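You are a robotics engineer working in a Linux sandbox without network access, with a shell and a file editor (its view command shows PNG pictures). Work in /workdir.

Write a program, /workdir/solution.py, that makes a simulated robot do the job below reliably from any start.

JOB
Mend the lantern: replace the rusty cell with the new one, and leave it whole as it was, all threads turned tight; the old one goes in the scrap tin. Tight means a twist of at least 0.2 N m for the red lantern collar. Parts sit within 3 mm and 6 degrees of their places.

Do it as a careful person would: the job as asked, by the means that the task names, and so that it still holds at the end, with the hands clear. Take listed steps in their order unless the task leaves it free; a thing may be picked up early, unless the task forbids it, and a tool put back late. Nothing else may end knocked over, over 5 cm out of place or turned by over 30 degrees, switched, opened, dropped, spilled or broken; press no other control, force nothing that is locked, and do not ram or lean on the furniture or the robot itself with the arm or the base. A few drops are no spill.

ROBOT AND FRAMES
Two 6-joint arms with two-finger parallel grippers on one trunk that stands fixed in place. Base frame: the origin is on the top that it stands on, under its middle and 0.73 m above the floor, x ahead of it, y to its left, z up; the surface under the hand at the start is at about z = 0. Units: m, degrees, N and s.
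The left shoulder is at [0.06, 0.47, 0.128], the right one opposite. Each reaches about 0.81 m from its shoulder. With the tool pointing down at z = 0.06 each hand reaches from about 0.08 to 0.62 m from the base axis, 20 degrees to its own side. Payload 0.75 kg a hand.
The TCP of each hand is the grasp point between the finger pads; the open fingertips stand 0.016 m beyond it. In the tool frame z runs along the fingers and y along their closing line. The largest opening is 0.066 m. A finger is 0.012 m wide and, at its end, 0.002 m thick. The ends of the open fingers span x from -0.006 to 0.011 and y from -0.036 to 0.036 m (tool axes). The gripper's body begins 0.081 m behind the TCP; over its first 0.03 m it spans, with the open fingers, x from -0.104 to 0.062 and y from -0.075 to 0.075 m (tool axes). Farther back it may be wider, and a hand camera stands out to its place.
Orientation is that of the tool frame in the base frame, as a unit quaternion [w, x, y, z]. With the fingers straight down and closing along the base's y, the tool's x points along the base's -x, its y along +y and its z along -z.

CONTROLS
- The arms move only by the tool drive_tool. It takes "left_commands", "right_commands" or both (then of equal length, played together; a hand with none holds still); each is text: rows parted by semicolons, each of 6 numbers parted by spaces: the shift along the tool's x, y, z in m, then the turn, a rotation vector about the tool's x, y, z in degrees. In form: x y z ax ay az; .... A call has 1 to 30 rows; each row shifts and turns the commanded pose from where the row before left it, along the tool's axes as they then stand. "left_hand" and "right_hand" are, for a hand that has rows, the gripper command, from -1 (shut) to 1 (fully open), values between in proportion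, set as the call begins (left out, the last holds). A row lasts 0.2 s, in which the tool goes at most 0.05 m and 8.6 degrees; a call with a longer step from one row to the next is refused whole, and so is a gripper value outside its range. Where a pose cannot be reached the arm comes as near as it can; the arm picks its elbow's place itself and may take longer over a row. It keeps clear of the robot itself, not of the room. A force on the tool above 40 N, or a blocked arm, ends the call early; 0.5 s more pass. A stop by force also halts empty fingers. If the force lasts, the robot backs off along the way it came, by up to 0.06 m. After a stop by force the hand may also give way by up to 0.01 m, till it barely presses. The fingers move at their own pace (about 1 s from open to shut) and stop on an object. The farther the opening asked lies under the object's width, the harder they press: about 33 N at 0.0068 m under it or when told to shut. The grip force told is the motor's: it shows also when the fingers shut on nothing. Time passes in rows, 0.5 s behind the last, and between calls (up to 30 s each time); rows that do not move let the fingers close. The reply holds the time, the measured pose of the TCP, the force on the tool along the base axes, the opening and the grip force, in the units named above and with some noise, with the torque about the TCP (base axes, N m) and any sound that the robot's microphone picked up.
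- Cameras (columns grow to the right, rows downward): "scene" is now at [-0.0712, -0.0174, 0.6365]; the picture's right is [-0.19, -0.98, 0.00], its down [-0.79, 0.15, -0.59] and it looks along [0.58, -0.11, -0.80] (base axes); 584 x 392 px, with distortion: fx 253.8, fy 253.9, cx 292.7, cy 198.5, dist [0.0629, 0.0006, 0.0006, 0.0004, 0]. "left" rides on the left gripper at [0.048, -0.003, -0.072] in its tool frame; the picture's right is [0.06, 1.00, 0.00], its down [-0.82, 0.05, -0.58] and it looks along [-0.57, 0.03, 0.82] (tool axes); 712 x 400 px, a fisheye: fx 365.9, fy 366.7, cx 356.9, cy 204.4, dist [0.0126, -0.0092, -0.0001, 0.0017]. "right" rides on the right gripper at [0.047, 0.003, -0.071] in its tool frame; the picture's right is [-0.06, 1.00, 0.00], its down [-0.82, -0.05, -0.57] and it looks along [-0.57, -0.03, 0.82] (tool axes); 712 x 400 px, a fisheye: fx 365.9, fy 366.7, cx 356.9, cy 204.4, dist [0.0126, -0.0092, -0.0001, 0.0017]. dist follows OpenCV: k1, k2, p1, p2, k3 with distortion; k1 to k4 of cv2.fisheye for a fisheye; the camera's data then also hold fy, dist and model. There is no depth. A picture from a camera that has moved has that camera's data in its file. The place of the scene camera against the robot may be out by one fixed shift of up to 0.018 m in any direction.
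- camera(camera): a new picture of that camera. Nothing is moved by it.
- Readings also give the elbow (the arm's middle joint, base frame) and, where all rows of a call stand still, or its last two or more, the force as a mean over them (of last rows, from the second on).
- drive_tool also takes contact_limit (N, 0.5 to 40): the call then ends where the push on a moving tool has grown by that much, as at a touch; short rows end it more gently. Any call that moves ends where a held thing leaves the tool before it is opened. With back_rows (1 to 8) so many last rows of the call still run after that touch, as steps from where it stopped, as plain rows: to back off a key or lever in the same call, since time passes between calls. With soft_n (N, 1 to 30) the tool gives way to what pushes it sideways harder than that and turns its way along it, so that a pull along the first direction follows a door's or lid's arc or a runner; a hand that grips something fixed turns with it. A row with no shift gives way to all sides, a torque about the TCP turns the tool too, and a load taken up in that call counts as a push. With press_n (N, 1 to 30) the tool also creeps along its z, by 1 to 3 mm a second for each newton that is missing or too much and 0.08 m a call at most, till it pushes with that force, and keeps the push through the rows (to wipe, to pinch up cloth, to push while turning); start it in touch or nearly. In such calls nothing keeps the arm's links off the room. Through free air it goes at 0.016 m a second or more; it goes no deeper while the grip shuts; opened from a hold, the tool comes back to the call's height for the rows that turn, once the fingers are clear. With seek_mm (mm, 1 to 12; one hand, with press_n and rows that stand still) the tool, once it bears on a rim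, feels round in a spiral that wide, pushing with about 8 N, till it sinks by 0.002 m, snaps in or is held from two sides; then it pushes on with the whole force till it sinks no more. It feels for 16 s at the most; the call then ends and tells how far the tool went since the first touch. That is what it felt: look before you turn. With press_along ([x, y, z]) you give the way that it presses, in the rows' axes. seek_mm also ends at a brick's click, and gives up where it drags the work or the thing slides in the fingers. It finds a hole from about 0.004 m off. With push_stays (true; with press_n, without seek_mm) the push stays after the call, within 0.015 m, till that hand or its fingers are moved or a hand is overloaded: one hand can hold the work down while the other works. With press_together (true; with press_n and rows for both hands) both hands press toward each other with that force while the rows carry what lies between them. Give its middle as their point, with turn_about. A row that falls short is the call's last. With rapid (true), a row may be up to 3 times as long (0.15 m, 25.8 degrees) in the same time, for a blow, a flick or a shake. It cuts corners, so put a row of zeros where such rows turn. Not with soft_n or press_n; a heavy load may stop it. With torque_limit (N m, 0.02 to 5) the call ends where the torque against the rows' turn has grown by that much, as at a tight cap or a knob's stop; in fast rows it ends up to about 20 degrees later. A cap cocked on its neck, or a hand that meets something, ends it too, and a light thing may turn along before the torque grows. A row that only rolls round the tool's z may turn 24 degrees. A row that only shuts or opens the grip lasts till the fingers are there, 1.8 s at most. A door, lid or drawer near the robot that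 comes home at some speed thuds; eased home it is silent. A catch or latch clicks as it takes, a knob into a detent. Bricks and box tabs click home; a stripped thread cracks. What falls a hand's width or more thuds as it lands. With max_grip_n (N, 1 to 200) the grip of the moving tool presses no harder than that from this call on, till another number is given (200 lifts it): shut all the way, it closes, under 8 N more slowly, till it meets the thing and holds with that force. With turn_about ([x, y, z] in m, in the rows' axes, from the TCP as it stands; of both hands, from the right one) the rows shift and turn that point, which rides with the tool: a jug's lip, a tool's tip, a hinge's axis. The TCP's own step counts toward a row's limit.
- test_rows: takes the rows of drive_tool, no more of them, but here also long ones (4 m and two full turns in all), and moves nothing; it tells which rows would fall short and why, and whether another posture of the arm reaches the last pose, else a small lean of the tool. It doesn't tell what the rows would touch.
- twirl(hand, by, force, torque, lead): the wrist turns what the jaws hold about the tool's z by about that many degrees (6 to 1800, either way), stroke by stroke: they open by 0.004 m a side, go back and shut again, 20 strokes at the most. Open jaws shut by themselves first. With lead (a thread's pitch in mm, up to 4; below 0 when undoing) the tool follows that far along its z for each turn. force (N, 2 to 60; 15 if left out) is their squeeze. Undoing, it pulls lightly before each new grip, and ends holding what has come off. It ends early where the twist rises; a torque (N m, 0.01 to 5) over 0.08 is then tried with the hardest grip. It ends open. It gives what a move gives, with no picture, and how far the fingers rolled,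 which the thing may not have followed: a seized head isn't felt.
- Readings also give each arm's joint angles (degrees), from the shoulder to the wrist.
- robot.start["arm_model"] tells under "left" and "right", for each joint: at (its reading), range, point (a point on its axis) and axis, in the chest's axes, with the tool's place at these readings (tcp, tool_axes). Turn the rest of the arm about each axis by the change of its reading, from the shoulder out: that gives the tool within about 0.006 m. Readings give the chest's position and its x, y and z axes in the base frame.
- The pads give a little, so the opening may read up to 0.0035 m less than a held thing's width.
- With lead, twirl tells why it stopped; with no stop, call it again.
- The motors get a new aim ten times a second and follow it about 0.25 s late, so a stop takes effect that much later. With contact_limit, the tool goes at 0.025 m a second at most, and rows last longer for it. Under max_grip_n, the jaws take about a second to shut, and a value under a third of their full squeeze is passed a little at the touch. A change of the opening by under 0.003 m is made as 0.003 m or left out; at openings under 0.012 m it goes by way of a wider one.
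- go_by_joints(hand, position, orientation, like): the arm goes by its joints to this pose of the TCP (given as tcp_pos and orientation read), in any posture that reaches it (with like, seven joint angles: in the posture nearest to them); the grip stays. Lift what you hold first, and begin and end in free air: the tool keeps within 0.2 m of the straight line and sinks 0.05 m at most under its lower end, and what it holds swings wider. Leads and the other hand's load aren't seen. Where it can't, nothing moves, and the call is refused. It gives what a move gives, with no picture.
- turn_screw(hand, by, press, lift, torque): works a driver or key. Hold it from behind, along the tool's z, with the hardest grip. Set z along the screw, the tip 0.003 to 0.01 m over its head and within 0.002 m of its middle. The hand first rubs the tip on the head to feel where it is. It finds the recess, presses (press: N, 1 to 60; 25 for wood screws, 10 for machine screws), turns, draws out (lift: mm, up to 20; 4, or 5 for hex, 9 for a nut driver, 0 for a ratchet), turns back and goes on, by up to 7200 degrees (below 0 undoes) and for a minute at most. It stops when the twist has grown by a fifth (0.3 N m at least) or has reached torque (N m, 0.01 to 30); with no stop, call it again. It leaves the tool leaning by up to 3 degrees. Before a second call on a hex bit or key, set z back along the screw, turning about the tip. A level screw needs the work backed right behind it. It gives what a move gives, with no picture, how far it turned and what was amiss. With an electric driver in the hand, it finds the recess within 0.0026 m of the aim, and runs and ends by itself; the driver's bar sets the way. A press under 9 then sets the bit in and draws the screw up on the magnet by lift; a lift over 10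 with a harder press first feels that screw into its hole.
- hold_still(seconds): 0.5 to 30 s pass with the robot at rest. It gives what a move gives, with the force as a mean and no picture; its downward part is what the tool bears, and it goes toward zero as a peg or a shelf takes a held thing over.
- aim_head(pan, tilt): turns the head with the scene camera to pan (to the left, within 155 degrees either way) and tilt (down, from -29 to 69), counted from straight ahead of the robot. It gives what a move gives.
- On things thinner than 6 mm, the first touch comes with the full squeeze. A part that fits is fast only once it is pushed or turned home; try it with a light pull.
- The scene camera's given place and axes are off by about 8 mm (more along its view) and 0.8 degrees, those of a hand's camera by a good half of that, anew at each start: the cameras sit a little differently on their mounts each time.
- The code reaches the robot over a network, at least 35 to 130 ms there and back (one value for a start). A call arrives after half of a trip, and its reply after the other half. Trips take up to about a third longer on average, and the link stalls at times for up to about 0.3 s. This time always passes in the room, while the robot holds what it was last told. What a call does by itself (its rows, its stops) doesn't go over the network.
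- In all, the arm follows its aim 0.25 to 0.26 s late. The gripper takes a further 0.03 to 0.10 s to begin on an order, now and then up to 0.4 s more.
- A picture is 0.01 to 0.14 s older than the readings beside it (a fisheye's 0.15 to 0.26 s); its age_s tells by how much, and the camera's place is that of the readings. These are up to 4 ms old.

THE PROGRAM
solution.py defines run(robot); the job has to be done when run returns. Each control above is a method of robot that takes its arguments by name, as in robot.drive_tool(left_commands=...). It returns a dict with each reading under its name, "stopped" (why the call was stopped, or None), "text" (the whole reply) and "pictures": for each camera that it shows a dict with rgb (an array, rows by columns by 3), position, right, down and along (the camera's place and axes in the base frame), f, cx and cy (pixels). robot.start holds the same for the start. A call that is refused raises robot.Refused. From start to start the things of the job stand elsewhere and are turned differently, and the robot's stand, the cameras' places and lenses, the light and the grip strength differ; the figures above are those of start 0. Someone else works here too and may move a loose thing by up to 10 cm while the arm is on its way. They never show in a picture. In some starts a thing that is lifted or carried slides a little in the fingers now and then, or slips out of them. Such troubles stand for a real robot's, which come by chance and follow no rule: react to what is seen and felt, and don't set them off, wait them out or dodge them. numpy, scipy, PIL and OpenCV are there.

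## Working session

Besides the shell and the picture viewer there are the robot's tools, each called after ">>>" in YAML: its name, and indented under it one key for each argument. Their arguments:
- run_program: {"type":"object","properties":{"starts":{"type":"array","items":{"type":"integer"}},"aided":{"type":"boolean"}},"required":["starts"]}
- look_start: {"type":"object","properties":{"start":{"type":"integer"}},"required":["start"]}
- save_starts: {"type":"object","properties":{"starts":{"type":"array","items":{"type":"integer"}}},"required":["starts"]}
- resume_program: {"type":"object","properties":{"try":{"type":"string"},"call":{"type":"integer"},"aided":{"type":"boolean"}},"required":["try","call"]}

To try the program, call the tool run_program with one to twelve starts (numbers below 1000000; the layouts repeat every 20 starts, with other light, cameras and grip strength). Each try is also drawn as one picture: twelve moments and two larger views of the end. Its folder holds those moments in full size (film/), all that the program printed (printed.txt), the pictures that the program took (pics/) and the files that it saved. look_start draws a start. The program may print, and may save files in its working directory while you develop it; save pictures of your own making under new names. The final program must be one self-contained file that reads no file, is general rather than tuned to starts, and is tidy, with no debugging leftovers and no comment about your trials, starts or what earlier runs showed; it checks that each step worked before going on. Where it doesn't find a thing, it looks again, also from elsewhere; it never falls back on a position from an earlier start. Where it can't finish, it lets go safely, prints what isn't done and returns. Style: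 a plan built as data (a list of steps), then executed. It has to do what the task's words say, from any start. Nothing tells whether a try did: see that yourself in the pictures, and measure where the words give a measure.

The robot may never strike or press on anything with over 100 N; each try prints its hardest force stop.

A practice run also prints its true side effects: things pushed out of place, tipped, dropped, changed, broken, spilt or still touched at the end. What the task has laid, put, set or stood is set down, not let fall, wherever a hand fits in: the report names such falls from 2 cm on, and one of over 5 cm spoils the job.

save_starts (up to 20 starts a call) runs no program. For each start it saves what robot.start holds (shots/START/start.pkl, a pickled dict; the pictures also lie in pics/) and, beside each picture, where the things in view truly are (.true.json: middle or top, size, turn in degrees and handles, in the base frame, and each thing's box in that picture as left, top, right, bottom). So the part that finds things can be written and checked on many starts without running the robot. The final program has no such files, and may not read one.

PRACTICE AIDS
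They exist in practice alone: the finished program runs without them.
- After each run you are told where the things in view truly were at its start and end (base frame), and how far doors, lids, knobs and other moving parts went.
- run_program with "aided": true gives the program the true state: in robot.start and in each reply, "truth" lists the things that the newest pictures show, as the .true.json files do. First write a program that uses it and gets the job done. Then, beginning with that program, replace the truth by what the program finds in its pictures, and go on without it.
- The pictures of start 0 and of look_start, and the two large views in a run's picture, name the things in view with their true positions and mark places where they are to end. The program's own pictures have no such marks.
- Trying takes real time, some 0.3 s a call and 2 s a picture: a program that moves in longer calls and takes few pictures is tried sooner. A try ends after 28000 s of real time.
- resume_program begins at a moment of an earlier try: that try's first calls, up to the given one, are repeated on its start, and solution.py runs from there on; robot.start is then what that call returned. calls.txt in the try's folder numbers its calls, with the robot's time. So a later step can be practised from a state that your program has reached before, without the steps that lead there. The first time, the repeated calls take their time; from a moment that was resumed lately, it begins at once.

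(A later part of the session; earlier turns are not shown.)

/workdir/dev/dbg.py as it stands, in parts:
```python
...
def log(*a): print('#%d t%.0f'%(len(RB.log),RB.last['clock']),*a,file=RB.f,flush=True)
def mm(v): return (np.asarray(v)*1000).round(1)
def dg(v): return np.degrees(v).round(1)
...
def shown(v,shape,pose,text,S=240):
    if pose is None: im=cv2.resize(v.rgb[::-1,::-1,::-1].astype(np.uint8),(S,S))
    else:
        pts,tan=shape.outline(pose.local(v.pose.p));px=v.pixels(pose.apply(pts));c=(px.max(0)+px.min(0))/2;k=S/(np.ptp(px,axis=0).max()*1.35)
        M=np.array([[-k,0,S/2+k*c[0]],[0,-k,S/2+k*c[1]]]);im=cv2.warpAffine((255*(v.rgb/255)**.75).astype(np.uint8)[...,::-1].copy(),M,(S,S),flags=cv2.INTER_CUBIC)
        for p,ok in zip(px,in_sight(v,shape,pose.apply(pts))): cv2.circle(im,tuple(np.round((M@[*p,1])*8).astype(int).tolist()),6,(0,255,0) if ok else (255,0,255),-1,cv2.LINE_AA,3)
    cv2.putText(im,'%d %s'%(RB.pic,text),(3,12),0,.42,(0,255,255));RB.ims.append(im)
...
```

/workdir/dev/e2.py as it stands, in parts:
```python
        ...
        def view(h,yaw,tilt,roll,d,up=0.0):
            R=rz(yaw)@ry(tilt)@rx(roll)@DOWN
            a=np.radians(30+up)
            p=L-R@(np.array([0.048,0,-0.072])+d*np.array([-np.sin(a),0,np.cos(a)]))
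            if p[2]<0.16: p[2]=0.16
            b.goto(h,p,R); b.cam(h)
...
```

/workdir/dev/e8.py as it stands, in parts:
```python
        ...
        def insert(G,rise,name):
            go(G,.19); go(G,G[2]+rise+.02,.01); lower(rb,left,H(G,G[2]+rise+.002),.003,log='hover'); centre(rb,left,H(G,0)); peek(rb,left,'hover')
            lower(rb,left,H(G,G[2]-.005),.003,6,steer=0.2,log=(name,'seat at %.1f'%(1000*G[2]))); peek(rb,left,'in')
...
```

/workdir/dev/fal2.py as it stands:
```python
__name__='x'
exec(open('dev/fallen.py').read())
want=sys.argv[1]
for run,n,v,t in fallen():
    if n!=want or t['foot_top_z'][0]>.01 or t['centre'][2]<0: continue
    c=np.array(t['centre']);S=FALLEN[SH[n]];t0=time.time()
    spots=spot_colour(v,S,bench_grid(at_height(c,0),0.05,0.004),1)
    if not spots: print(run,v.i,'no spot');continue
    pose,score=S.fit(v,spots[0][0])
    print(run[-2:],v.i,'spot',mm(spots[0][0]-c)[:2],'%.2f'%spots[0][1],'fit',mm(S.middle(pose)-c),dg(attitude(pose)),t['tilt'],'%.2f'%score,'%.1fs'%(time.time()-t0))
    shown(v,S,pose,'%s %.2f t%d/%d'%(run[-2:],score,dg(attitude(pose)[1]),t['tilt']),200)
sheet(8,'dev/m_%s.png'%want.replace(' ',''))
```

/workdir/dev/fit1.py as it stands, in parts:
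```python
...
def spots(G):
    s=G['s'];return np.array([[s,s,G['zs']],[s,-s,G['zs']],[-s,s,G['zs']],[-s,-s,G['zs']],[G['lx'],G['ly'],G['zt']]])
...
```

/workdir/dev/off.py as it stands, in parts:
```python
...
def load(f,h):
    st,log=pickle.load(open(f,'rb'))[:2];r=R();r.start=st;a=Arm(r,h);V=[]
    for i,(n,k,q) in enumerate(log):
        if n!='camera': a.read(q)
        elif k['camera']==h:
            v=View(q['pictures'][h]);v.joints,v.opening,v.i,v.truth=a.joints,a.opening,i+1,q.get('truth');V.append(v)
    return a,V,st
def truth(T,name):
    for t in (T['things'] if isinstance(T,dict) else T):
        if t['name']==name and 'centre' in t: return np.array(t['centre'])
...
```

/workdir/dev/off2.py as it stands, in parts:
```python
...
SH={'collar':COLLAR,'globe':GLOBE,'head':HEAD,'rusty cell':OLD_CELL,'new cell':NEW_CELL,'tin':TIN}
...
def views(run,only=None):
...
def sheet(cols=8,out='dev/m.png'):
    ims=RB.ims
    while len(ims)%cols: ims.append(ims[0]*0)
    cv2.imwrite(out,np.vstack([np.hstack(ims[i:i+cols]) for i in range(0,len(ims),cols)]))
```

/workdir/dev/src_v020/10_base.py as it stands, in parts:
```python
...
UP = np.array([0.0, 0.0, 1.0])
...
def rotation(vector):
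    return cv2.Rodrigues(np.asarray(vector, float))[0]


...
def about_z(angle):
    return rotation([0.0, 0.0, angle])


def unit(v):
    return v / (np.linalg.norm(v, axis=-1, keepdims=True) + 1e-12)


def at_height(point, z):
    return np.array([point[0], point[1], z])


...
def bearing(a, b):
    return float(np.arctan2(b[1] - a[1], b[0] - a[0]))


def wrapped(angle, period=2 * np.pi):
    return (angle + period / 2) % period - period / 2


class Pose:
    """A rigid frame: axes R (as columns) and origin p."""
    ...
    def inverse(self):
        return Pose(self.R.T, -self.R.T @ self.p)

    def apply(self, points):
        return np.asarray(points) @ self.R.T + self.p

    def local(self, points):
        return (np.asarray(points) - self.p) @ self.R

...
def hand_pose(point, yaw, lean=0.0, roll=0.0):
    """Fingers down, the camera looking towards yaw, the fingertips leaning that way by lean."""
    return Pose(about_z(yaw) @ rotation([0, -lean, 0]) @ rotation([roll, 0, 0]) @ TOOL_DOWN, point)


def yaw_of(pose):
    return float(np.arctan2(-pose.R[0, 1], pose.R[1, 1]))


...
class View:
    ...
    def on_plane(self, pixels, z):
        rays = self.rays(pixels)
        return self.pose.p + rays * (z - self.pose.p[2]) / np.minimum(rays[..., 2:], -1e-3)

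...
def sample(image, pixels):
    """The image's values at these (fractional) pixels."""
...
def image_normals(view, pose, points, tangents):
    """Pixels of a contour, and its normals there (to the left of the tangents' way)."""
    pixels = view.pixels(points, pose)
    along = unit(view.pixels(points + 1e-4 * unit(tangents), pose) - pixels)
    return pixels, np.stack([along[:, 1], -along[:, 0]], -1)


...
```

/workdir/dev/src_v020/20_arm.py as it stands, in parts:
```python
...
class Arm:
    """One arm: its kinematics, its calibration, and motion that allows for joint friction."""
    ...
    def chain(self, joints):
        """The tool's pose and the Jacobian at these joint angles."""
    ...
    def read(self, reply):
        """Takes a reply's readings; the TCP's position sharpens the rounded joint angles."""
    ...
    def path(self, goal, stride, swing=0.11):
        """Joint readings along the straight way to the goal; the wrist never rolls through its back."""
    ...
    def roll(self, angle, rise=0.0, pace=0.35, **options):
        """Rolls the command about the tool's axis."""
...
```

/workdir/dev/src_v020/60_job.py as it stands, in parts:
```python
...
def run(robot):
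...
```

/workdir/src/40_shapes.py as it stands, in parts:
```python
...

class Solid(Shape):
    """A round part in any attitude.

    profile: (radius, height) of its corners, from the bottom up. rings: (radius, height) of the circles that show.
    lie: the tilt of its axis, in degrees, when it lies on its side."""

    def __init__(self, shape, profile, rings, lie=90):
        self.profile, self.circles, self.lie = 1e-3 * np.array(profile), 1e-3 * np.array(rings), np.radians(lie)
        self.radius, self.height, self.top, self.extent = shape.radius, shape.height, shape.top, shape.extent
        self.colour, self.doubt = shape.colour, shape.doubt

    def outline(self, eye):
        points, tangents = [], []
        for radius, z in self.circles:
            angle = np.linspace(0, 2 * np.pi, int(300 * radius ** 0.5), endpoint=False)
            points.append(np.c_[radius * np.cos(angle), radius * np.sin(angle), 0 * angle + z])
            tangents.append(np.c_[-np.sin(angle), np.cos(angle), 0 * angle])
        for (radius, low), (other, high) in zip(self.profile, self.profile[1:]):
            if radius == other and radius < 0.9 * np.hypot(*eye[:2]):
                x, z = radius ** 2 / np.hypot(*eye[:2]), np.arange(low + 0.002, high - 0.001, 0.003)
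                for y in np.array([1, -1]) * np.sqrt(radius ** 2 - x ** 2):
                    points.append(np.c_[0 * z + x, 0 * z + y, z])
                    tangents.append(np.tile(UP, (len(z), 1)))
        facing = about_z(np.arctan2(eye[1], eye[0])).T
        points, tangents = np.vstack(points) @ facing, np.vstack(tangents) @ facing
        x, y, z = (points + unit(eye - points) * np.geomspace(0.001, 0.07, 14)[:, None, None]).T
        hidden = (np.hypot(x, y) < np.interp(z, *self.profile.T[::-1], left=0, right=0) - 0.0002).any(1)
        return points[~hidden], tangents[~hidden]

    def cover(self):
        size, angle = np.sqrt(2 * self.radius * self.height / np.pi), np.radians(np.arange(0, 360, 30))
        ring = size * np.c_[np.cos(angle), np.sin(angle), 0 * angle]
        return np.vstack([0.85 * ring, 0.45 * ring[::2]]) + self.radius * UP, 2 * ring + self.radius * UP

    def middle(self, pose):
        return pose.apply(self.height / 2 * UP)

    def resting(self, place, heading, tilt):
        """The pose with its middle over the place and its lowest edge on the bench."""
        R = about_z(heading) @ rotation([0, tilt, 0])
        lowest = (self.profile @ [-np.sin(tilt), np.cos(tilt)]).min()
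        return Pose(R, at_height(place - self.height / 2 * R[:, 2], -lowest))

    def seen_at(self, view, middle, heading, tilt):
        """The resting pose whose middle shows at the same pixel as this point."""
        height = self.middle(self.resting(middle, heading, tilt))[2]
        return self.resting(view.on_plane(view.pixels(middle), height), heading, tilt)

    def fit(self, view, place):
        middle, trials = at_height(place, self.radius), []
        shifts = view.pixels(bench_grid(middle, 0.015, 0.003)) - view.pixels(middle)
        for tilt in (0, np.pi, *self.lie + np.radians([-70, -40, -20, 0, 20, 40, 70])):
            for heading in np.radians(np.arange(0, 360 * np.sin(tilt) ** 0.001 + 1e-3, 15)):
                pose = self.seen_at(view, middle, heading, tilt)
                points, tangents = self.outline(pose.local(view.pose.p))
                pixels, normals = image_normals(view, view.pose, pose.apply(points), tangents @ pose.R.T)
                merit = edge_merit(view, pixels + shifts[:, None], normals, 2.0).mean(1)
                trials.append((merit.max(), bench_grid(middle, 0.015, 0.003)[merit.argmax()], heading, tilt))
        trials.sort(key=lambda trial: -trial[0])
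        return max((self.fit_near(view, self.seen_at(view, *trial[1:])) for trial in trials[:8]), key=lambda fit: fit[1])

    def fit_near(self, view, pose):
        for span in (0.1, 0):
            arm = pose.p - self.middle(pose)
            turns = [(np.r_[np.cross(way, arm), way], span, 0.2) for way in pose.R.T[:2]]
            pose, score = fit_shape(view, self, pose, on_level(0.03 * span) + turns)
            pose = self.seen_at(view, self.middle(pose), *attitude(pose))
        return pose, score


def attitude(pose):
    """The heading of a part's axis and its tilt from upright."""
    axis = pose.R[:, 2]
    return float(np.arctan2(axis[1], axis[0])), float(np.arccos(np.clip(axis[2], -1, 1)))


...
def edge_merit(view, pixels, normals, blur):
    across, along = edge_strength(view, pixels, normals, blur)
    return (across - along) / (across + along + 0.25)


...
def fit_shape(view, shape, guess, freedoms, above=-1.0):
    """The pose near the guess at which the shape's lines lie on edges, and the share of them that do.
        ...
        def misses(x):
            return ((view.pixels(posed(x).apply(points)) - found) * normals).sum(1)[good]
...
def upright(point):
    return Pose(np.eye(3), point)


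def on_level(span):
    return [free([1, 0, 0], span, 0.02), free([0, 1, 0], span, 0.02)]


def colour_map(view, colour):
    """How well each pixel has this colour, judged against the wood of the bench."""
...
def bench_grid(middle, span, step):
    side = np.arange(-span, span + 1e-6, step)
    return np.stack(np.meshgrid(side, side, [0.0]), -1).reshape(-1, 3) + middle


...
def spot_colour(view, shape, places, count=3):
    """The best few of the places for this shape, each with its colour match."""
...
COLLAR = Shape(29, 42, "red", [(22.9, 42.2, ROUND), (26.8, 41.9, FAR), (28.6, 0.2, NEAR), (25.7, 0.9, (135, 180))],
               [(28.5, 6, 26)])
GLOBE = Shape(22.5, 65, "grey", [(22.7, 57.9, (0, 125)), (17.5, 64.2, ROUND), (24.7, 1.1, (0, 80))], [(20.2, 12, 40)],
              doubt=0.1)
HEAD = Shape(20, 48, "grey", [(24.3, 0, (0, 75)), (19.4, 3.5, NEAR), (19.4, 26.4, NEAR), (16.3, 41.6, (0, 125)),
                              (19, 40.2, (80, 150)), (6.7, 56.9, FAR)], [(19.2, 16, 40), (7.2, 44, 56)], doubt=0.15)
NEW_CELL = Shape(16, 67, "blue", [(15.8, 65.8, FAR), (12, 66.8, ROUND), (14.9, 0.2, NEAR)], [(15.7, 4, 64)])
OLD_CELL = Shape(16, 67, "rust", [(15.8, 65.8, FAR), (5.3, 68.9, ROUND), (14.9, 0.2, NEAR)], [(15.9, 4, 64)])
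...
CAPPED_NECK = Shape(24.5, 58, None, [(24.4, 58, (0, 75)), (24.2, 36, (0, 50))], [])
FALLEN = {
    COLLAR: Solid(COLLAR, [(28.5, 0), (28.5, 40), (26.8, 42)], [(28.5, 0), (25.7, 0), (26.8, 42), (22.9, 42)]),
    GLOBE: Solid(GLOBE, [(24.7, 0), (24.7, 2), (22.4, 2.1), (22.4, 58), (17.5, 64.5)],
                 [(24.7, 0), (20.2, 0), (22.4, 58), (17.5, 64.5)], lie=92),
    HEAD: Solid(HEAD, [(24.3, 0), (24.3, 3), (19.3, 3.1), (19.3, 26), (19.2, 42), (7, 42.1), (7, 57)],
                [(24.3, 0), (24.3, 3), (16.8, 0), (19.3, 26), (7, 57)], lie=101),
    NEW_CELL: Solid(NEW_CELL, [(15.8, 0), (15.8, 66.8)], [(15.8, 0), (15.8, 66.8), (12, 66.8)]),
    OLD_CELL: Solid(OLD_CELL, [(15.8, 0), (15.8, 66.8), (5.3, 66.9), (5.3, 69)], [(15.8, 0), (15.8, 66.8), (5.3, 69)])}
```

View /workdir/dev/m.png

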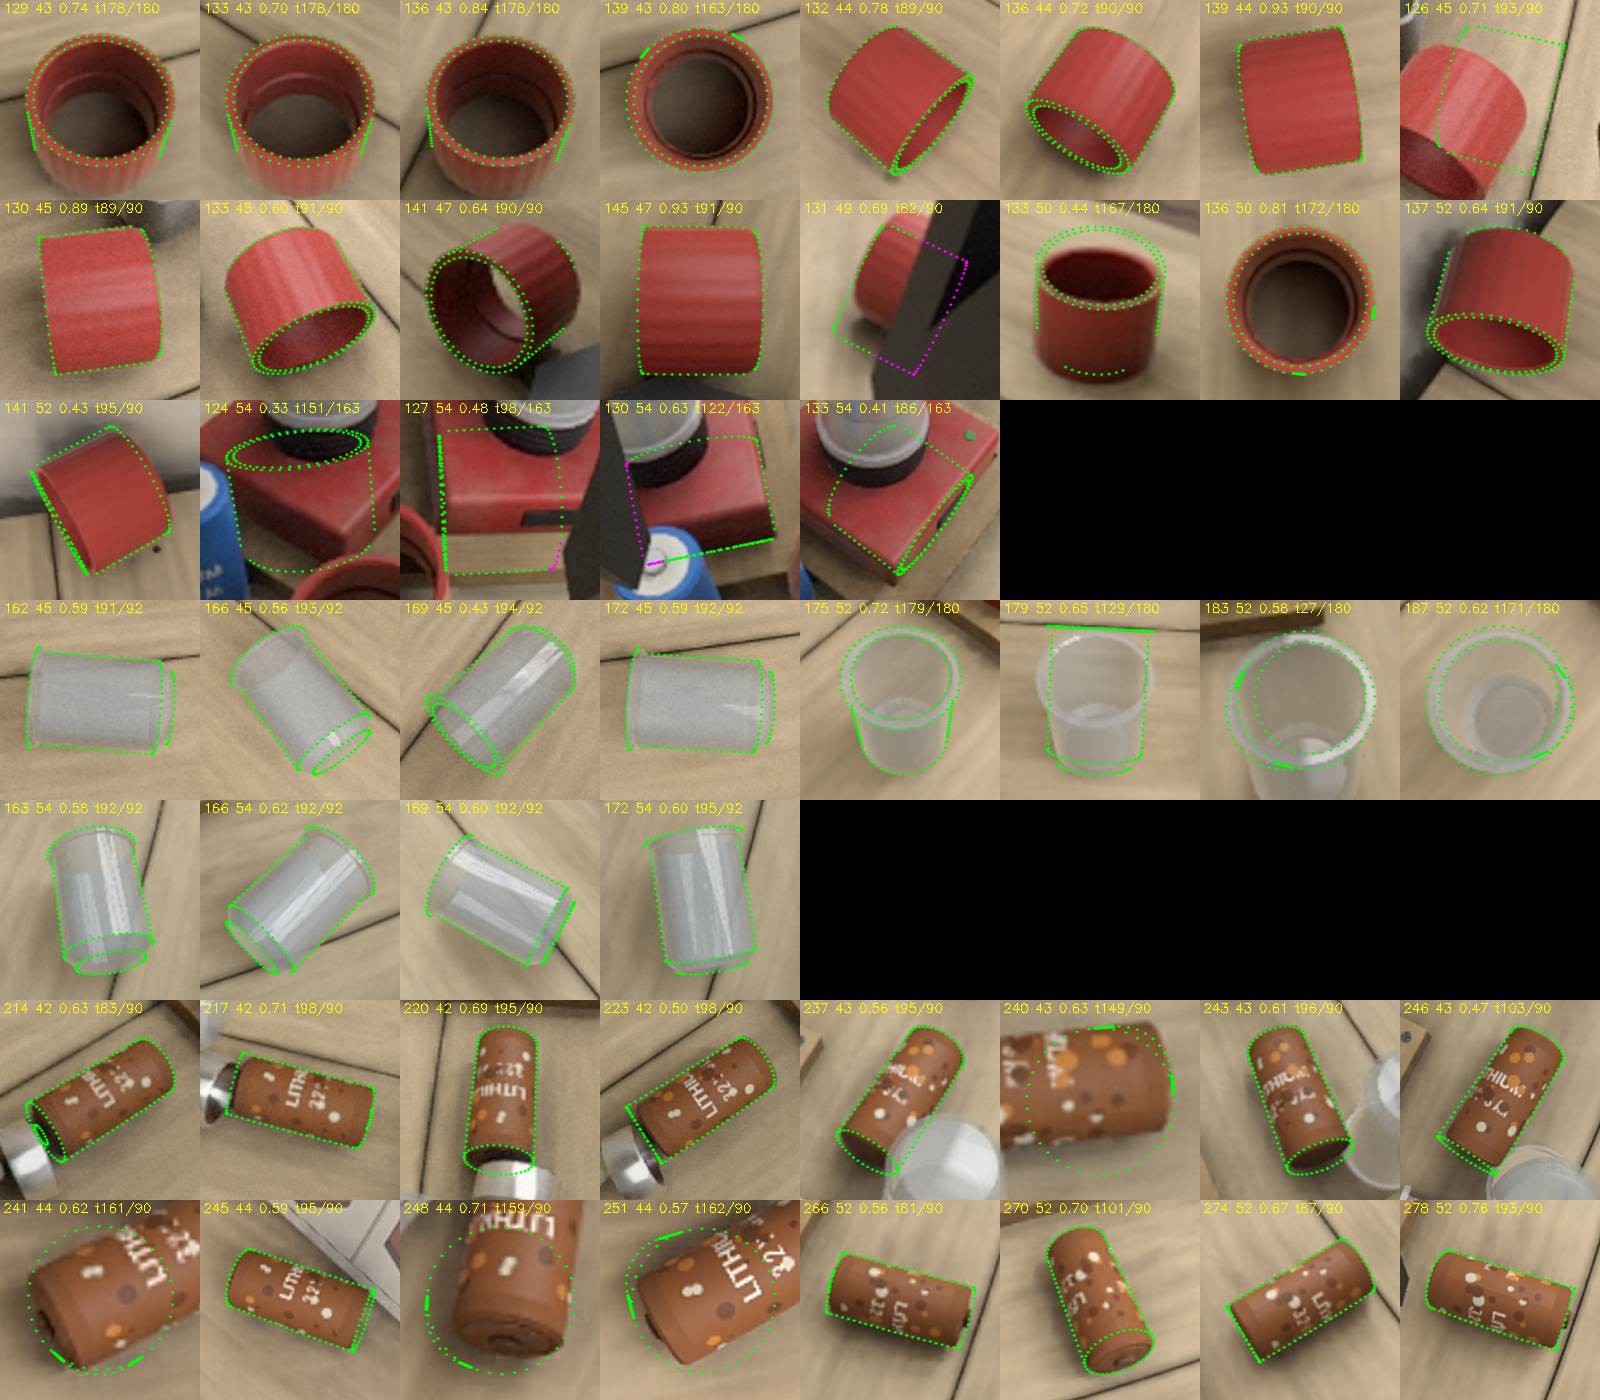

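```bash
cd /workdir; python - <<'EOF'
s=open('src/40_shapes.py').read()
a=s.index('class Solid(Shape):');b=s.index('def attitude(pose):')
new='''class Solid(Shape):
    """A round part in any attitude.

    profile: (radius, height) of its corners, from the bottom up; rings: those of the circles that show on it.
    lie: the tilt of its axis, in degrees, when it lies on its side."""

    def __init__(self, shape, profile, rings, lie=90):
        super().__init__(1e3 * shape.radius, 1e3 * shape.height, shape.colour, [], [], shape.doubt)
        self.top, self.extent, self.lie = shape.top, shape.extent, np.radians(lie)
        self.profile = 1e-3 * np.array(profile)
        points, tangents, marked = [], [], []
        for radius, z in rings + profile:
            angle = np.linspace(0, 2 * np.pi, int(10 * radius ** 0.5), endpoint=False)
            points.append(1e-3 * np.c_[radius * np.cos(angle), radius * np.sin(angle), 0 * angle + z])
            tangents.append(np.c_[-np.sin(angle), np.cos(angle), 0 * angle])
            marked += [(radius, z) in rings] * len(angle)
        self.circles, self.tangents, self.marked = np.vstack(points), np.vstack(tangents), np.array(marked)

    def outline(self, eye):
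        points, tangents, distance = [self.circles], [self.tangents], np.hypot(*eye[:2])
        for (radius, low), (other, high) in zip(self.profile, self.profile[1:]):
            if radius == other and radius < 0.9 * distance:
                x, z = radius ** 2 / distance, np.arange(low + 0.002, high - 0.001, 0.003)
                for y in np.array([1, -1]) * np.sqrt(radius ** 2 - x ** 2):
                    points.append(np.c_[0 * z + x, 0 * z + y, z] @ about_z(-np.arctan2(eye[1], eye[0])))
                    tangents.append(np.tile(UP, (len(z), 1)))
        points, tangents = np.vstack(points), np.vstack(tangents)
        rays, steps = unit(eye - points), np.geomspace(0.001, 0.07, 12)
        x, y, z = (points + rays * np.r_[steps, -steps][:, None, None]).T
        solid = np.hypot(x, y) < np.interp(z, *self.profile.T[::-1], left=0, right=0) - 0.0002
        marked = np.r_[self.marked, np.zeros(len(points) - len(self.marked), bool)]
        keep = np.flatnonzero(~solid[:, :12].any(1) & (marked | ~solid[:, 12:].any(1)))
        cells = np.round(rays[keep] * np.linalg.norm(eye) / 0.0025)
        keep = keep[np.unique(cells, axis=0, return_index=True)[1]]
        return points[keep], tangents[keep]

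    def cover(self):
        size, angle = np.sqrt(2 * self.radius * self.height / np.pi), np.radians(np.arange(0, 360, 30))
        ring = size * np.c_[np.cos(angle), np.sin(angle), 0 * angle]
        return np.vstack([0.85 * ring, 0.45 * ring[::2]]) + self.radius * UP, 2 * ring + self.radius * UP

    def middle(self, pose):
        return pose.apply(self.height / 2 * UP)

    def resting(self, place, heading, tilt):
        """The pose with its middle over the place and its lowest edge on the bench."""
        R = about_z(heading) @ rotation([0, tilt, 0])
        lowest = (self.profile @ [-np.sin(tilt), np.cos(tilt)]).min()
        return Pose(R, at_height(place - self.height / 2 * R[:, 2], -lowest))

    def seen_at(self, view, middle, heading, tilt):
        """The resting pose whose middle shows at the same pixel as this point."""
        height = self.middle(self.resting(middle, heading, tilt))[2]
        return self.resting(view.on_plane(view.pixels(middle), height), heading, tilt)

    def contrast(self, view, pose, shifts):
        """How much more of the part's colour lies just inside its silhouette than outside, at each pixel shift."""
        pixels = view.pixels(pose.apply(self.circles))
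        ways = np.c_[np.cos(np.arange(24) * np.pi / 12), np.sin(np.arange(24) * np.pi / 12)]
        hull, middle = cv2.convexHull(pixels.astype(np.float32))[:, 0], pixels.mean(0)
        normals = (np.roll(hull, -1, 0) - hull) @ [[0, -1], [1, 0]]
        reach = 1 / (ways @ normals.T / (((hull - middle) * normals).sum(1) + 1e-9)).max(1)
        inner, outer = (sample(colour_map(view, self.colour), middle + share * reach[:, None] * ways + shifts[:, None]).mean(1)
                        for share in (0.8, 1.2))
        return inner - outer

    def fit(self, view, place):
        places, trials = bench_grid(at_height(place, self.radius), 0.024, 0.003), []
        shifts = view.pixels(places) - view.pixels(places.mean(0))
        for tilt in (0, np.pi, *self.lie + np.radians([-70, -40, -20, 0, 20, 40, 70])):
            for heading in np.radians(np.arange(0, 1 if tilt in (0, np.pi) else 360, 15)):
                pose = self.seen_at(view, places.mean(0), heading, tilt)
                points, tangents = self.outline(pose.local(view.pose.p))
                pixels, normals = image_normals(view, view.pose, pose.apply(points), tangents @ pose.R.T)
                merit = edge_merit(view, pixels + shifts[:, None], normals, 2.0).mean(1) + 0.3 * self.contrast(view, pose, shifts)
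                trials.append((merit.max(), places[merit.argmax()], heading, tilt))
        trials.sort(key=lambda trial: -trial[0])
        trials = trials[:4] + [trial for trial in trials[4:] if trial[3] in (0, np.pi, self.lie)][:6]
        return max((self.fit_near(view, self.seen_at(view, *trial[1:])) for trial in trials), key=lambda fit: fit[1])

    def fit_near(self, view, pose):
        """The resting pose near this one and its score; a part that leans on something has to fit better."""
        leaning = np.abs(attitude(pose)[1] - np.array([0, self.lie, np.pi])).min() > 0.01
        for span in (0.1, 0):
            lever, across = pose.p - self.middle(pose), np.cross(UP, pose.R[:, 2])
            turns = [(np.r_[np.cross(way, lever), way], span, 0.2) for way in (UP, unit(across))]
            pose, score = fit_shape(view, self, pose, on_level(0.03 * span) + turns[:(across @ across > 1e-4) + leaning])
            pose = self.seen_at(view, self.middle(pose), *attitude(pose))
        return pose, score - 0.08 * leaning + 0.5 * min(0, self.contrast(view, pose, np.zeros((1, 2)))[0] - 0.6)


'''
s=s[:a]+new+s[b:]
a=s.index('FALLEN = {')
s=s[:a]+'''FALLEN = {
    COLLAR: Solid(COLLAR, [(28.5, 0), (28.5, 40), (26.8, 42)], [(28.5, 0), (25.7, 0), (26.8, 42), (22.9, 42)]),
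    GLOBE: Solid(GLOBE, [(24.7, 0), (24.7, 2), (22.4, 2.1), (22.4, 58), (17.5, 64.5)],
                 [(24.7, 0), (20.2, 0), (17.5, 64.5)], lie=92),
    HEAD: Solid(HEAD, [(24.3, 0), (24.3, 3), (19.3, 3.1), (19.3, 42), (7, 42.1), (7, 57)],
                [(24.3, 0), (24.3, 3), (16.8, 0), (19.3, 26), (7, 57)], lie=101),
    NEW_CELL: Solid(NEW_CELL, [(16, 0), (16, 67.5)], [(16, 0), (16, 67.5), (12, 67.5)]),
    OLD_CELL: Solid(OLD_CELL, [(16, 0), (16, 67.5), (5.3, 67.6), (5.3, 70)], [(16, 0), (16, 67.5), (5.3, 70)])}
'''
open('src/40_shapes.py','w').write(s)
s=open('dev/fal2.py').read()
s=s.replace("    spots=spot_colour(v,S,bench_grid(at_height(c,0),0.05,0.004),1)","    P=bench_grid(at_height(c,0),0.05,0.004);ft=[np.array(x['centre']) for x in (v.truth['things'] if isinstance(v.truth,dict) else v.truth) if x['name']=='red lantern foot']\n    if ft: P=P[np.linalg.norm((P-ft[0])[:,:2],axis=1)>.075]\n    spots=spot_colour(v,S,P,1)")
s=s.replace("print(run[-2:],v.i,'spot',mm(spots[0][0]-c)[:2],'%.2f'%spots[0][1],'fit',mm(S.middle(pose)-c),dg(attitude(pose)),t['tilt'],'%.2f'%score,'%.1fs'%(time.time()-t0))","print(run[-2:],v.i,mm(S.middle(pose)-c).round(),dg(attitude(pose)).round(),t['tilt'],'%.2f'%score,'c%.2f'%S.contrast(v,pose,np.zeros((1,2)))[0],end=' |' if len(RB.ims)%2==0 else '\\n')")
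open('dev/fal2.py','w').write(s)
EOF
(for n in collar head "rusty cell"; do echo; echo $n; python dev/fal2.py "$n"; done) > /tmp/g.txt & (for n in globe "new cell"; do echo; echo $n; python dev/fal2.py "$n"; done) > /tmp/h.txt; wait; cat /tmp/g.txt /tmp/h.txt
```

```text
collar

head

rusty cell

globe

new cellTraceback (most recent call last):
  File "/workdir/dev/fal2.py", line 11, in <module>
    pose,score=S.fit(v,spots[0][0])
               ~~~~~^^^^^^^^^^^^^^^
  File "<string>", line 781, in fit
  File "<string>", line 781, in <genexpr>
  File "<string>", line 789, in fit_near
TypeError: slice indices must be integers or None or have an __index__ method
Traceback (most recent call last):
  File "/workdir/dev/fal2.py", line 11, in <module>
    pose,score=S.fit(v,spots[0][0])
               ~~~~~^^^^^^^^^^^^^^^
  File "<string>", line 781, in fit
  File "<string>", line 781, in <genexpr>
  File "<string>", line 789, in fit_near
TypeError: slice indices must be integers or None or have an __index__ method
Traceback (most recent call last):
  File "/workdir/dev/fal2.py", line 11, in <module>
    pose,score=S.fit(v,spots[0][0])
               ~~~~~^^^^^^^^^^^^^^^
  File "<string>", line 781, in fit
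  File "<string>", line 781, in <genexpr>
  File "<string>", line 789, in fit_near
TypeError: slice indices must be integers or None or have an __index__ method
Traceback (most recent call last):
  File "/workdir/dev/fal2.py", line 11, in <module>
    pose,score=S.fit(v,spots[0][0])
               ~~~~~^^^^^^^^^^^^^^^
  File "<string>", line 781, in fit
  File "<string>", line 781, in <genexpr>
  File "<string>", line 789, in fit_near
TypeError: slice indices must be integers or None or have an __index__ method
Traceback (most recent call last):
  File "/workdir/dev/fal2.py", line 11, in <module>
    pose,score=S.fit(v,spots[0][0])
               ~~~~~^^^^^^^^^^^^^^^
  File "<string>", line 781, in fit
  File "<string>", line 781, in <genexpr>
  File "<string>", line 789, in fit_near
TypeError: slice indices must be integers or None or have an __index__ method
```

```bash
cd /workdir; python - <<'EOF'
s=open('src/40_shapes.py').read()
a=s.index('        leaning = np.abs(attitude');b=s.index('            pose = self.seen_at(view, self.middle(pose)')
s=s[:a]+'''        misses = np.abs(attitude(pose)[1] - np.array([0, np.pi, self.lie]))
        leaning = misses.min() > 0.01
        for span in (0.1, 0):
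            lever = pose.p - self.middle(pose)
            ways = [UP, unit(np.cross(UP, pose.R[:, 2]))][:2 if leaning else int(misses[2] < 0.01)]
            turns = [(np.r_[np.cross(way, lever), way], span, 0.2) for way in ways]
            pose, score = fit_shape(view, self, pose, on_level(0.03 * span) + turns)
'''+s[b:]
open('src/40_shapes.py','w').write(s)
EOF
cat > dev/fal.sh <<'EOF'
(for n in collar head "rusty cell"; do echo; echo $n; python dev/fal2.py "$n"; done) > /tmp/g.txt & (for n in globe "new cell"; do echo; echo $n; python dev/fal2.py "$n"; done) > /tmp/h.txt; wait; cat /tmp/g.txt /tmp/h.txt
EOF
time bash dev/fal.sh
```

```text
collar
43 129 [-6.  1.  0.] [  0. 180.] 180 0.70 c0.77 |43 133 [-6.  1.  0.] [  0. 180.] 180 0.66 c0.85
43 136 [-5.  1.  0.] [  0. 180.] 180 0.78 c0.81 |43 139 [-6.  1.  0.] [  0. 180.] 180 0.71 c0.65
44 132 [ 4. -1. -0.] [87. 90.] 90 0.79 c1.00 |44 136 [ 4. -1. -0.] [86. 90.] 90 0.74 c1.00
44 139 [ 4. -1. -0.] [86. 90.] 90 0.91 c1.00 |45 126 [-3. -2. -0.] [-102.   90.] 90 0.76 c0.99
45 130 [-3. -2. -0.] [-102.   90.] 90 0.91 c0.99 |45 133 [-3. -2. -0.] [-102.   90.] 90 0.64 c0.99
47 141 [-2. -1.  0.] [-159.   90.] 90 0.71 c0.82 |47 145 [-2.  1.  0.] [-161.   90.] 90 0.90 c0.99
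49 131 [-6. -0. -0.] [72. 90.] 90 0.41 c0.40 |50 133 [-4. -1.  0.] [0. 0.] 180 0.54 c0.99
50 136 [-5. -0.  2.] [172. 175.] 180 0.70 c0.63 |52 137 [-1.  4.  0.] [23. 90.] 90 0.63 c0.95
52 141 [0. 4. 0.] [23. 90.] 90 0.74 c1.00 |54 124 [-8. -3. -0.] [-38. 164.] 163 0.63 c0.55
54 127 [-9. -3. -0.] [-39. 164.] 163 0.55 c0.85 |54 130 [-8. -3. -0.] [-43. 164.] 163 0.76 c0.79
54 133 [-9. -4. -0.] [-39. 163.] 163 0.55 c0.73 |
head
43 198 [-1.  3.  3.] [-170.  101.] 101 0.55 c0.59 |43 201 [-2.  2.  3.] [-170.  101.] 101 0.61 c0.71
43 204 [1. 3. 3.] [-170.  101.] 101 0.48 c0.43 |43 207 [-1.  2.  3.] [-170.  101.] 101 0.61 c0.85
44 200 [ 6. -3.  3.] [132. 101.] 101 0.59 c0.64 |44 203 [ 5. -5.  3.] [131. 101.] 101 0.69 c0.76
44 206 [ 8. -3.  3.] [131. 101.] 101 0.63 c0.64 |44 209 [ 7. -4.  3.] [131. 101.] 101 0.58 c0.70
47 204 [-7.  3.  3.] [  3. 101.] 101 0.62 c0.81 |47 207 [-7.  2.  3.] [  3. 101.] 101 0.55 c0.95
47 210 [-5.  4.  3.] [  3. 101.] 101 0.68 c0.63 |47 213 [-6.  3.  3.] [  3. 101.] 101 0.59 c0.82
52 223 [11.  7.  3.] [-122.  101.] 101 0.68 c0.80 |52 226 [10.  7.  3.] [-122.  101.] 101 0.76 c0.88
52 230 [12.  7.  3.] [-122.  101.] 101 0.56 c0.85 |52 234 [11.  6.  3.] [-122.  101.] 101 0.65 c0.94

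rusty cell
42 214 [-1. -0.  0.] [89. 90.] 90 0.64 c0.79 |42 217 [-2. -2.  0.] [89. 90.] 90 0.74 c0.91
42 220 [-1.  1.  0.] [-91.  90.] 90 0.60 c0.79 |42 223 [-1. -0.  0.] [-91.  90.] 90 0.72 c0.91
43 237 [-4.  1.  0.] [-96.  90.] 90 0.55 c0.82 |43 240 [-5.  4.  0.] [-96.  90.] 90 0.50 c0.77
43 243 [-4.  1.  0.] [-96.  90.] 90 0.58 c0.82 |43 246 [-4.  4.  0.] [84. 90.] 90 0.70 c0.86
44 241 [ 4. -1.  0.] [-74.  90.] 90 0.60 c0.96 |44 245 [ 5. -5.  0.] [107.  90.] 90 0.60 c0.89
44 248 [ 5. -4.  0.] [-74.  90.] 90 0.62 c0.89 |44 251 [ 4. -2.  0.] [-74.  90.] 90 0.53 c0.91
52 266 [11.  3.  0.] [ 4. 90.] 90 0.61 c0.92 |52 270 [12.  3.  0.] [ 4. 90.] 90 0.51 c0.83
52 274 [12.  3.  0.] [ 4. 90.] 90 0.63 c0.97 |52 278 [10.  3.  0.] [-176.   90.] 90 0.68 c0.86

globe
45 162 [-1. -3. -0.] [-102.   92.] 92 0.65 c1.00 |45 166 [ 0. -4. -0.] [-101.   92.] 92 0.61 c1.00
45 169 [0. 3. 6.] [-104.   79.] 92 0.49 c1.00 |45 172 [ 0. -4. -0.] [-102.   92.] 92 0.69 c1.00
52 175 [ 7.  5. -1.] [  0. 180.] 180 0.75 c0.92 |52 179 [ 7.  4. -1.] [  0. 180.] 180 0.72 c0.95
52 183 [ 8.  5. -1.] [  0. 180.] 180 0.64 c0.82 |52 187 [ 8.  4. -1.] [  0. 180.] 180 0.66 c0.81
54 163 [-10.  -2.  -0.] [115.  92.] 92 0.62 c1.00 |54 166 [-10.  -2.  -0.] [115.  92.] 92 0.73 c1.00
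54 169 [-9. -2. -0.] [116.  92.] 92 0.65 c0.99 |54 172 [-9. -2. -0.] [115.  92.] 92 0.63 c1.00

new cell
42 256 [-1.  0.  0.] [-89.  90.] 90 0.53 c0.98 |42 259 [-1. -0.  0.] [91. 90.] 90 0.63 c1.00
42 262 [-1.  0.  0.] [-90.  90.] 90 0.68 c0.99 |42 265 [-1.  2.  0.] [91. 90.] 90 0.68 c0.97
43 280 [-5.  3.  3.] [-92. 133.] 129 0.70 c1.00 |43 283 [-5.  4.  2.] [-93. 131.] 129 0.69 c0.96
43 286 [-4.  2.  3.] [-97. 133.] 129 0.62 c1.00 |43 289 [-5.  2.  3.] [-95. 133.] 129 0.57 c0.99
44 280 [ 5. -1.  0.] [159.  90.] 90 0.65 c0.94 |44 283 [ 4. -2.  0.] [-21.  90.] 90 0.77 c0.89
44 286 [ 6. -2.  0.] [159.  90.] 90 0.77 c0.98 |44 289 [ 5. -2.  0.] [159.  90.] 90 0.70 c1.00
47 286 [0. 4. 0.] [-16.  90.] 90 0.66 c0.94 |47 289 [-0.  3.  0.] [-16.  90.] 90 0.73 c0.87
47 292 [2. 3. 0.] [164.  90.] 90 0.73 c0.95 |47 295 [1. 2. 0.] [164.  90.] 90 0.69 c0.97
52 313 [ 9.  3. -6.] [-95.  90.] 103 0.62 c0.98 |52 317 [10.  3. -6.] [87. 90.] 103 0.59 c0.98
52 321 [8. 7. 3.] [-100.   74.] 103 0.66 c0.98 |52 325 [ 9.  5. -6.] [85. 90.] 103 0.55 c0.99
real	0m49.687s
user	1m17.865s
sys	0m0.977s
```

```bash
cd /workdir; cat > dev/below.py <<'EOF'
exec(open('dev/off2.py').read())
import re
SEAT={'collar':.051,'globe':.059,'head':.056,'rusty cell':.008}
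BELOW={'collar':'globe','globe':'head','head':'rusty cell'}
for d in sorted(glob.glob('runs/018_*')):
    run=d[5:];L=open(d+'/notes.txt').read().split('\n');want={}
    C=pickle.load(open(d+'/checkpoints.pkl','rb')) if glob.glob(d+'/checkpoints.pkl') else None
    lan=[l for l in L if ' calib ' in l][0];lan=np.array(re.findall(r'\[([^\]]*)\]',lan)[2].split(),float)/1000
    for n in BELOW:
        l=[l for l in L if ' in hand '+n in l]
        if l: want[int(l[0].split()[0][1:])]=n
    out=[]
    for v in views(run,list(want)):
        n=want[v.i];b=BELOW[n]
        pose,sc=fit_shape(v,SH[b],upright(at_height(lan,SEAT[b])),on_level(.003),.048 if 'cell' in b else -1)
        _,sn=fit_shape(v,CAPPED_NECK,upright(at_height(lan,0)),on_level(.003))
        _,own=fit_shape(v,SH[n],upright(at_height(lan,SEAT[n])),on_level(.003))
        out.append('%s %.2f capped %.2f own %.2f'%(b,sc,sn,own));shown(v,SH[b],pose,'%s %s %.2f'%(run[-2:],b,sc),180)
    tw=[l for l in L if ' screw ' in l and 'STEP' not in l]
    print(run[-2:],' | '.join(out),'strokes',len(tw),len(tw[-1].split())-4 if tw else 0)
sheet(9)
EOF
python dev/below.py; grep -A3 "left the tool" runs/018_start21/notes.txt | cut -c1-100 | head -5; python - <<'EOF'
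import pickle
st,lg,V=pickle.load(open('/workdir/runs/018_start21/log.pkl','rb'))
for i in range(245,257): n,k,r=lg[i];print(i+1,n,r.get('clock'),r.get('left_tcp_pos'),r.get('left_gripper_width'),r.get('left_gripper_force'),len(k.get('left_commands','').split(';')))
EOF
```

```text
20 globe 0.00 capped 0.90 own 0.22 | head 0.00 capped 0.88 own 0.35 | rusty cell 0.00 capped 0.60 own 0.24 strokes 7 1
21 globe 0.00 capped 0.81 own 0.29 | head 0.00 capped 0.83 own 0.32 | rusty cell 0.00 capped 0.55 own 0.28 strokes 0 0
22 globe 0.00 capped 0.89 own 0.22 | head 0.00 capped 0.69 own 0.40 | rusty cell 0.00 capped 0.67 own 0.34 strokes 7 1
24 globe 0.00 capped 0.93 own 0.33 | head 0.87 capped 0.78 own 0.34 | rusty cell 0.00 capped 0.61 own 0.27 strokes 7 9
25 globe 0.00 capped 0.90 own 0.27 | head 0.80 capped 0.84 own 0.34 | rusty cell 0.00 capped 0.55 own 0.27 strokes 8 1
26 globe 0.00 capped 0.91 own 0.25 | head 0.85 capped 0.97 own 0.36 | rusty cell 0.00 capped 0.66 own 0.22 strokes 7 1
27 globe 0.00 capped 0.96 own 0.33 | head 0.00 capped 0.77 own 0.29 strokes 0 0
28 globe 0.00 capped 0.77 own 0.32 | head 0.00 capped 0.94 own 0.37 | rusty cell 0.00 capped 0.65 own 0.26 strokes 6 9
29 globe 0.00 capped 0.85 own 0.32 | head 0.79 capped 0.91 own 0.39 | rusty cell 0.00 capped 0.60 own 0.29 strokes 7 1
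30 globe 0.00 capped 0.85 own 0.43 | head 0.00 capped 0.91 own 0.39 | rusty cell 0.00 capped 0.61 own 0.28 strokes 7 3
31 globe 0.00 capped 0.97 own 0.23 | head 0.85 capped 0.94 own 0.34 | rusty cell 0.00 capped 0.66 own 0.23 strokes 8 1
36 globe 0.00 capped 0.93 own 0.24 | head 0.76 capped 0.94 own 0.35 | rusty cell 0.00 capped 0.66 own 0.29 strokes 7 2
#254 t357    [drive_tool] stopped in row 5 (left hand): the held thing left the tool; the commanded 
#254 t357 MISHAP the left arm was stopped: stopped in row 5 (left hand): the held thing left the too
#256 t358           TRUE head 189 172 19 y-173 t101 | refl 196 167 19 y50 t90
#260 t363           TRUE old 330 111 43 y-90 t0
#267 t372 recognise head [197.1   1.1   0. ] 0.34 [0.12]
246 drive_tool 345.3 [0.3315, 0.1113, 0.0828] 0.0655 0.1 4
247 drive_tool 346.7 [0.3315, 0.1113, 0.08] 0.0655 0.1 4
248 drive_tool 348.1 [0.3314, 0.1117, 0.0792] 0.0655 0.1 4
249 drive_tool 350.1 [0.3312, 0.1121, 0.077] 0.0378 22.1 3
250 drive_tool 352.2 [0.3301, 0.1139, 0.104] 0.0378 22.5 7
251 drive_tool 353.4 [0.3301, 0.1136, 0.1127] 0.0378 22.2 3
252 hold_still 354.5 [0.3302, 0.1134, 0.1132] 0.0378 23.0 1
253 camera None None None None 1
254 drive_tool 356.7 [0.2499, 0.1502, 0.1186] 0.0 23.6 7
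255 hold_still 357.8 [0.2499, 0.1502, 0.1185] 0.0 25.4 1
256 camera None None None None 1
257 drive_tool 359.9 [0.2499, 0.1503, 0.1185] 0.0655 0.0 3
```

View /workdir/dev/m.png

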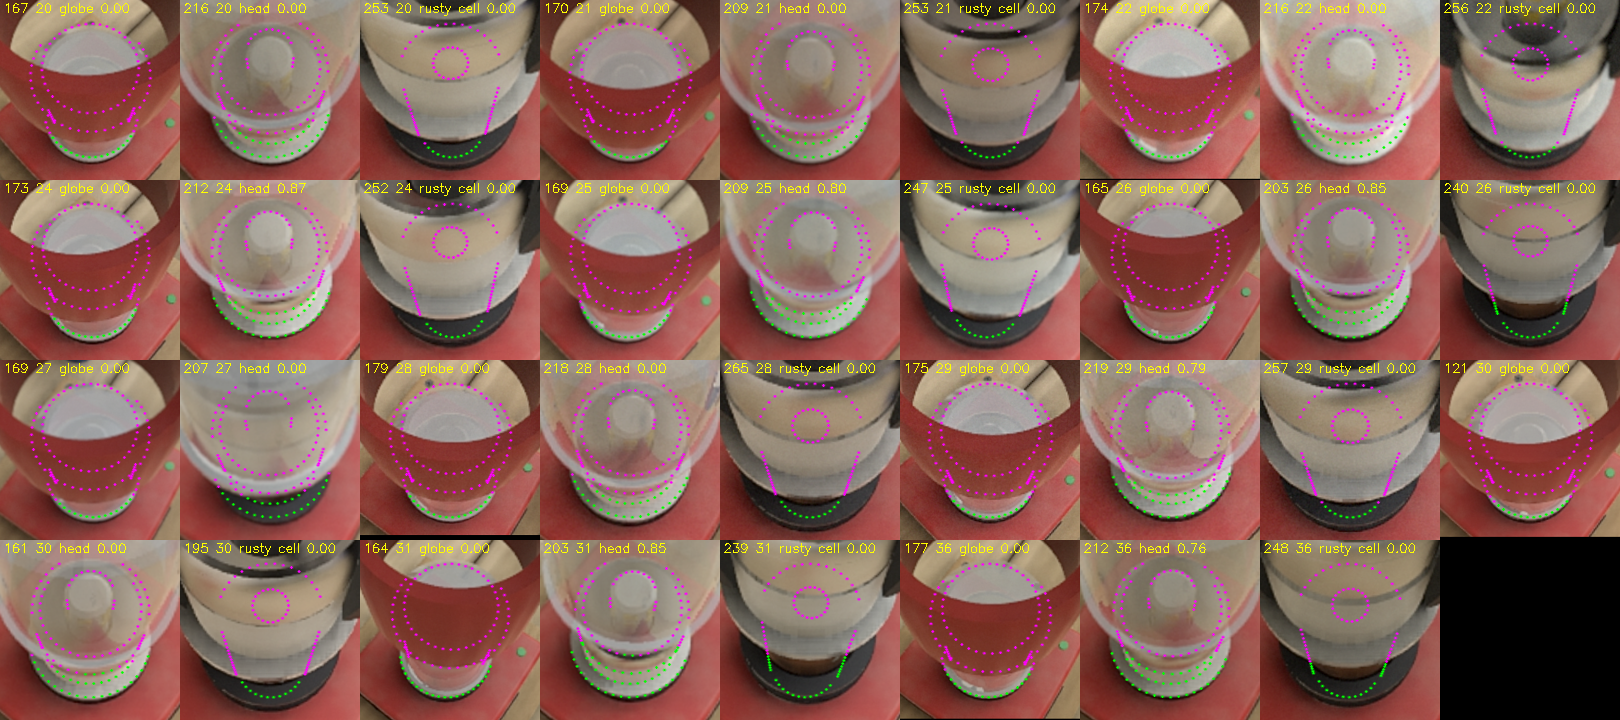

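```bash
cd /workdir; for r in 20 22 25 26 29 31; do grep " screw [0-9]" runs/018_start$r/notes.txt | tail -2 | cut -d' ' -f4- | tr '\n' '|' ; echo; done; tail -12 runs/018_start20/printed.txt | cut -c1-300; python - <<'EOF'
import sys,pickle,glob;sys.path.insert(0,'.')
exec(open('dev/off2.py').read())
st=pickle.load(open('shots/0/start.pkl','rb'))
class R: start=st
a=Arm(R,'left')
def seedfor(pose):
    heading = bearing(a.shoulder, pose.p);seed=a.home_joints.copy();seed[1:5]=np.radians([10,80,0,90])
    for joint, wanted in ((0, heading), (5, yaw_of(pose))):
        now, jacobian = a.chain(seed)
        has = bearing(a.shoulder, now.p) if joint == 0 else yaw_of(now)
        seed[joint] += wrapped(wanted - has) * np.sign(jacobian[5, joint])
    seed[5]=wrapped(seed[5]);return seed
print('park',dg(a.inverse(hand_pose([.3,.423,.24],0),a.joints)))
for d in (.2,.27,.35,.45,.53):
  for lean in (-42,0,56):
    out=[]
    for turn in (0,45,90,135,180):
        s=''
        for z in (.025,.17):
            p=hand_pose(a.shoulder*[1,1,0]+about_z(-.8)@[d,0,z],-.8+np.radians(turn),np.radians(lean));q=a.inverse(p,seedfor(p))
            s+='   ---    ' if q is None else '%4d%3d%4d'%tuple(dg(q)[[1,3,4]].round())+''
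        out.append(s)
    print(d,'%3d'%lean,' | '.join(out))
EOF
```

```text
5 0.07/1/72 0.09/0/71 0.07/-0/71 0.10/0/71 0.13/-0/71 0.02/1/71 0.05/-1/70 0.10/0/70 0.09/0/70 0.26/-0/70|6 0.40/6/68|
5 0.03/4/71 0.04/4/71 0.06/6/71 0.09/8/70 0.04/6/70 0.08/6/70 0.05/11/69 0.07/12/69 0.20/11/69|6 0.35/3/70|
6 0.04/4/70 0.02/4/69 0.08/2/69 0.06/2/69 0.03/6/69 0.04/5/68 0.04/3/68 0.10/2/68 0.26/4/67|7 0.40/6/68|
5 0.05/3/69 0.09/6/69 0.02/7/69 0.04/3/69 0.05/4/68 0.00/6/68 0.05/4/68 0.02/4/67 0.22/6/67|6 0.36/3/70|
5 0.03/5/72 0.06/4/72 0.03/2/71 0.00/5/71 -0.01/8/71 0.00/6/71 0.07/6/70 0.06/6/70 0.17/5/70|6 0.35/0/70|
6 0.05/-1/67 0.03/-0/67 0.05/-2/67 0.08/-0/67 0.04/-1/67 0.09/-2/67 0.09/-1/67 0.08/1/66 0.19/1/66|7 0.66/2/68|
The lantern is mended.
park [ 11.1 -21.6 109.5   0.   92.1  11. ]
0.2 -42   16  0  83  -1  0 110 |   12 18  78  -5 18 106 |    3 38  65 -18 34  94 |  -13 63  48 -40 43  77 |    ---       ---    
0.2   0  -14  0  46 -30  0  81 |  -14  0  46 -30  0  81 |  -14  0  46 -30  0  81 |  -14  0  46 -30  0  81 |    ---       ---    
0.2  56    ---     -72  0  34 |    1-71  60 -36-55  84 |   13-42  74 -11-40 100 |   22-20  88   3-22 113 |    ---       ---    
0.27 -42   25  0  90  12  0 114 |   21 20  83   7 21 107 |   11 41  66  -7 37  90 |   -3 71  43 -27 46  64 |    ---       ---    
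0.27   0   -2  0  47 -16  0  78 |   -2  0  47 -16  0  78 |   -2  0  47 -16  0  78 |   -2  0  47 -16  0  78 |    ---       ---    
0.27  56   -3  0 -44 -48  0  16 |    6-84  56 -25-62  69 |   20-47  76  -1-45  96 |   30-23  95  14-26 116 |    ---       ---    
0.35 -42   37  0 100  27  0 122 |   32 21  91  21 23 112 |   21 42  69   6 39  88 |    8 72  40 -12 46  57 |    ---       ---    
0.35   0   11  0  52  -1  0  79 |   11  0  52  -1  0  79 |   11  0  52  -1  0  79 |   11  0  52  -1  0  79 |    ---       ---    
0.35  56    6  0 -37 -26  0   6 |   14-89  52 -11-66  60 |   28-50  79  11-49  94 |   41-26 104  28-30 122 |    ---       ---    
0.45 -42   60  0 121   ---     |   51 24 106   ---     |   35 42  75  24 40  92 |   20 65  40   5 45  55 |    ---       ---    
0.45   0   27  0  61  18  0  85 |   27  0  61  18  0  85 |   27  0  61  18  0  85 |   27  0  61  18  0  85 |    ---       ---    
0.45  56   16  0 -27  -6  0   4 |   24-87  48   5-66  55 |   40-52  84  28-52  97 |   61-32 120   ---     |    ---       ---    
0.53 -42    ---       ---     |    ---       ---     |   49 41  84  43 41 101 |   31 56  43  19 42  58 |    ---       ---    
0.53   0   42  0  73  38  0  98 |   42  0  73  38  0  98 |   42  0  73  38  0  98 |   42  0  73  38  0  98 |    ---       ---    
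0.53  56   25  0 -18   7  0   7 |   33-81  47  18-63  54 |   55-52  91  46-54 103 |    ---       ---     |    ---       ---    
```

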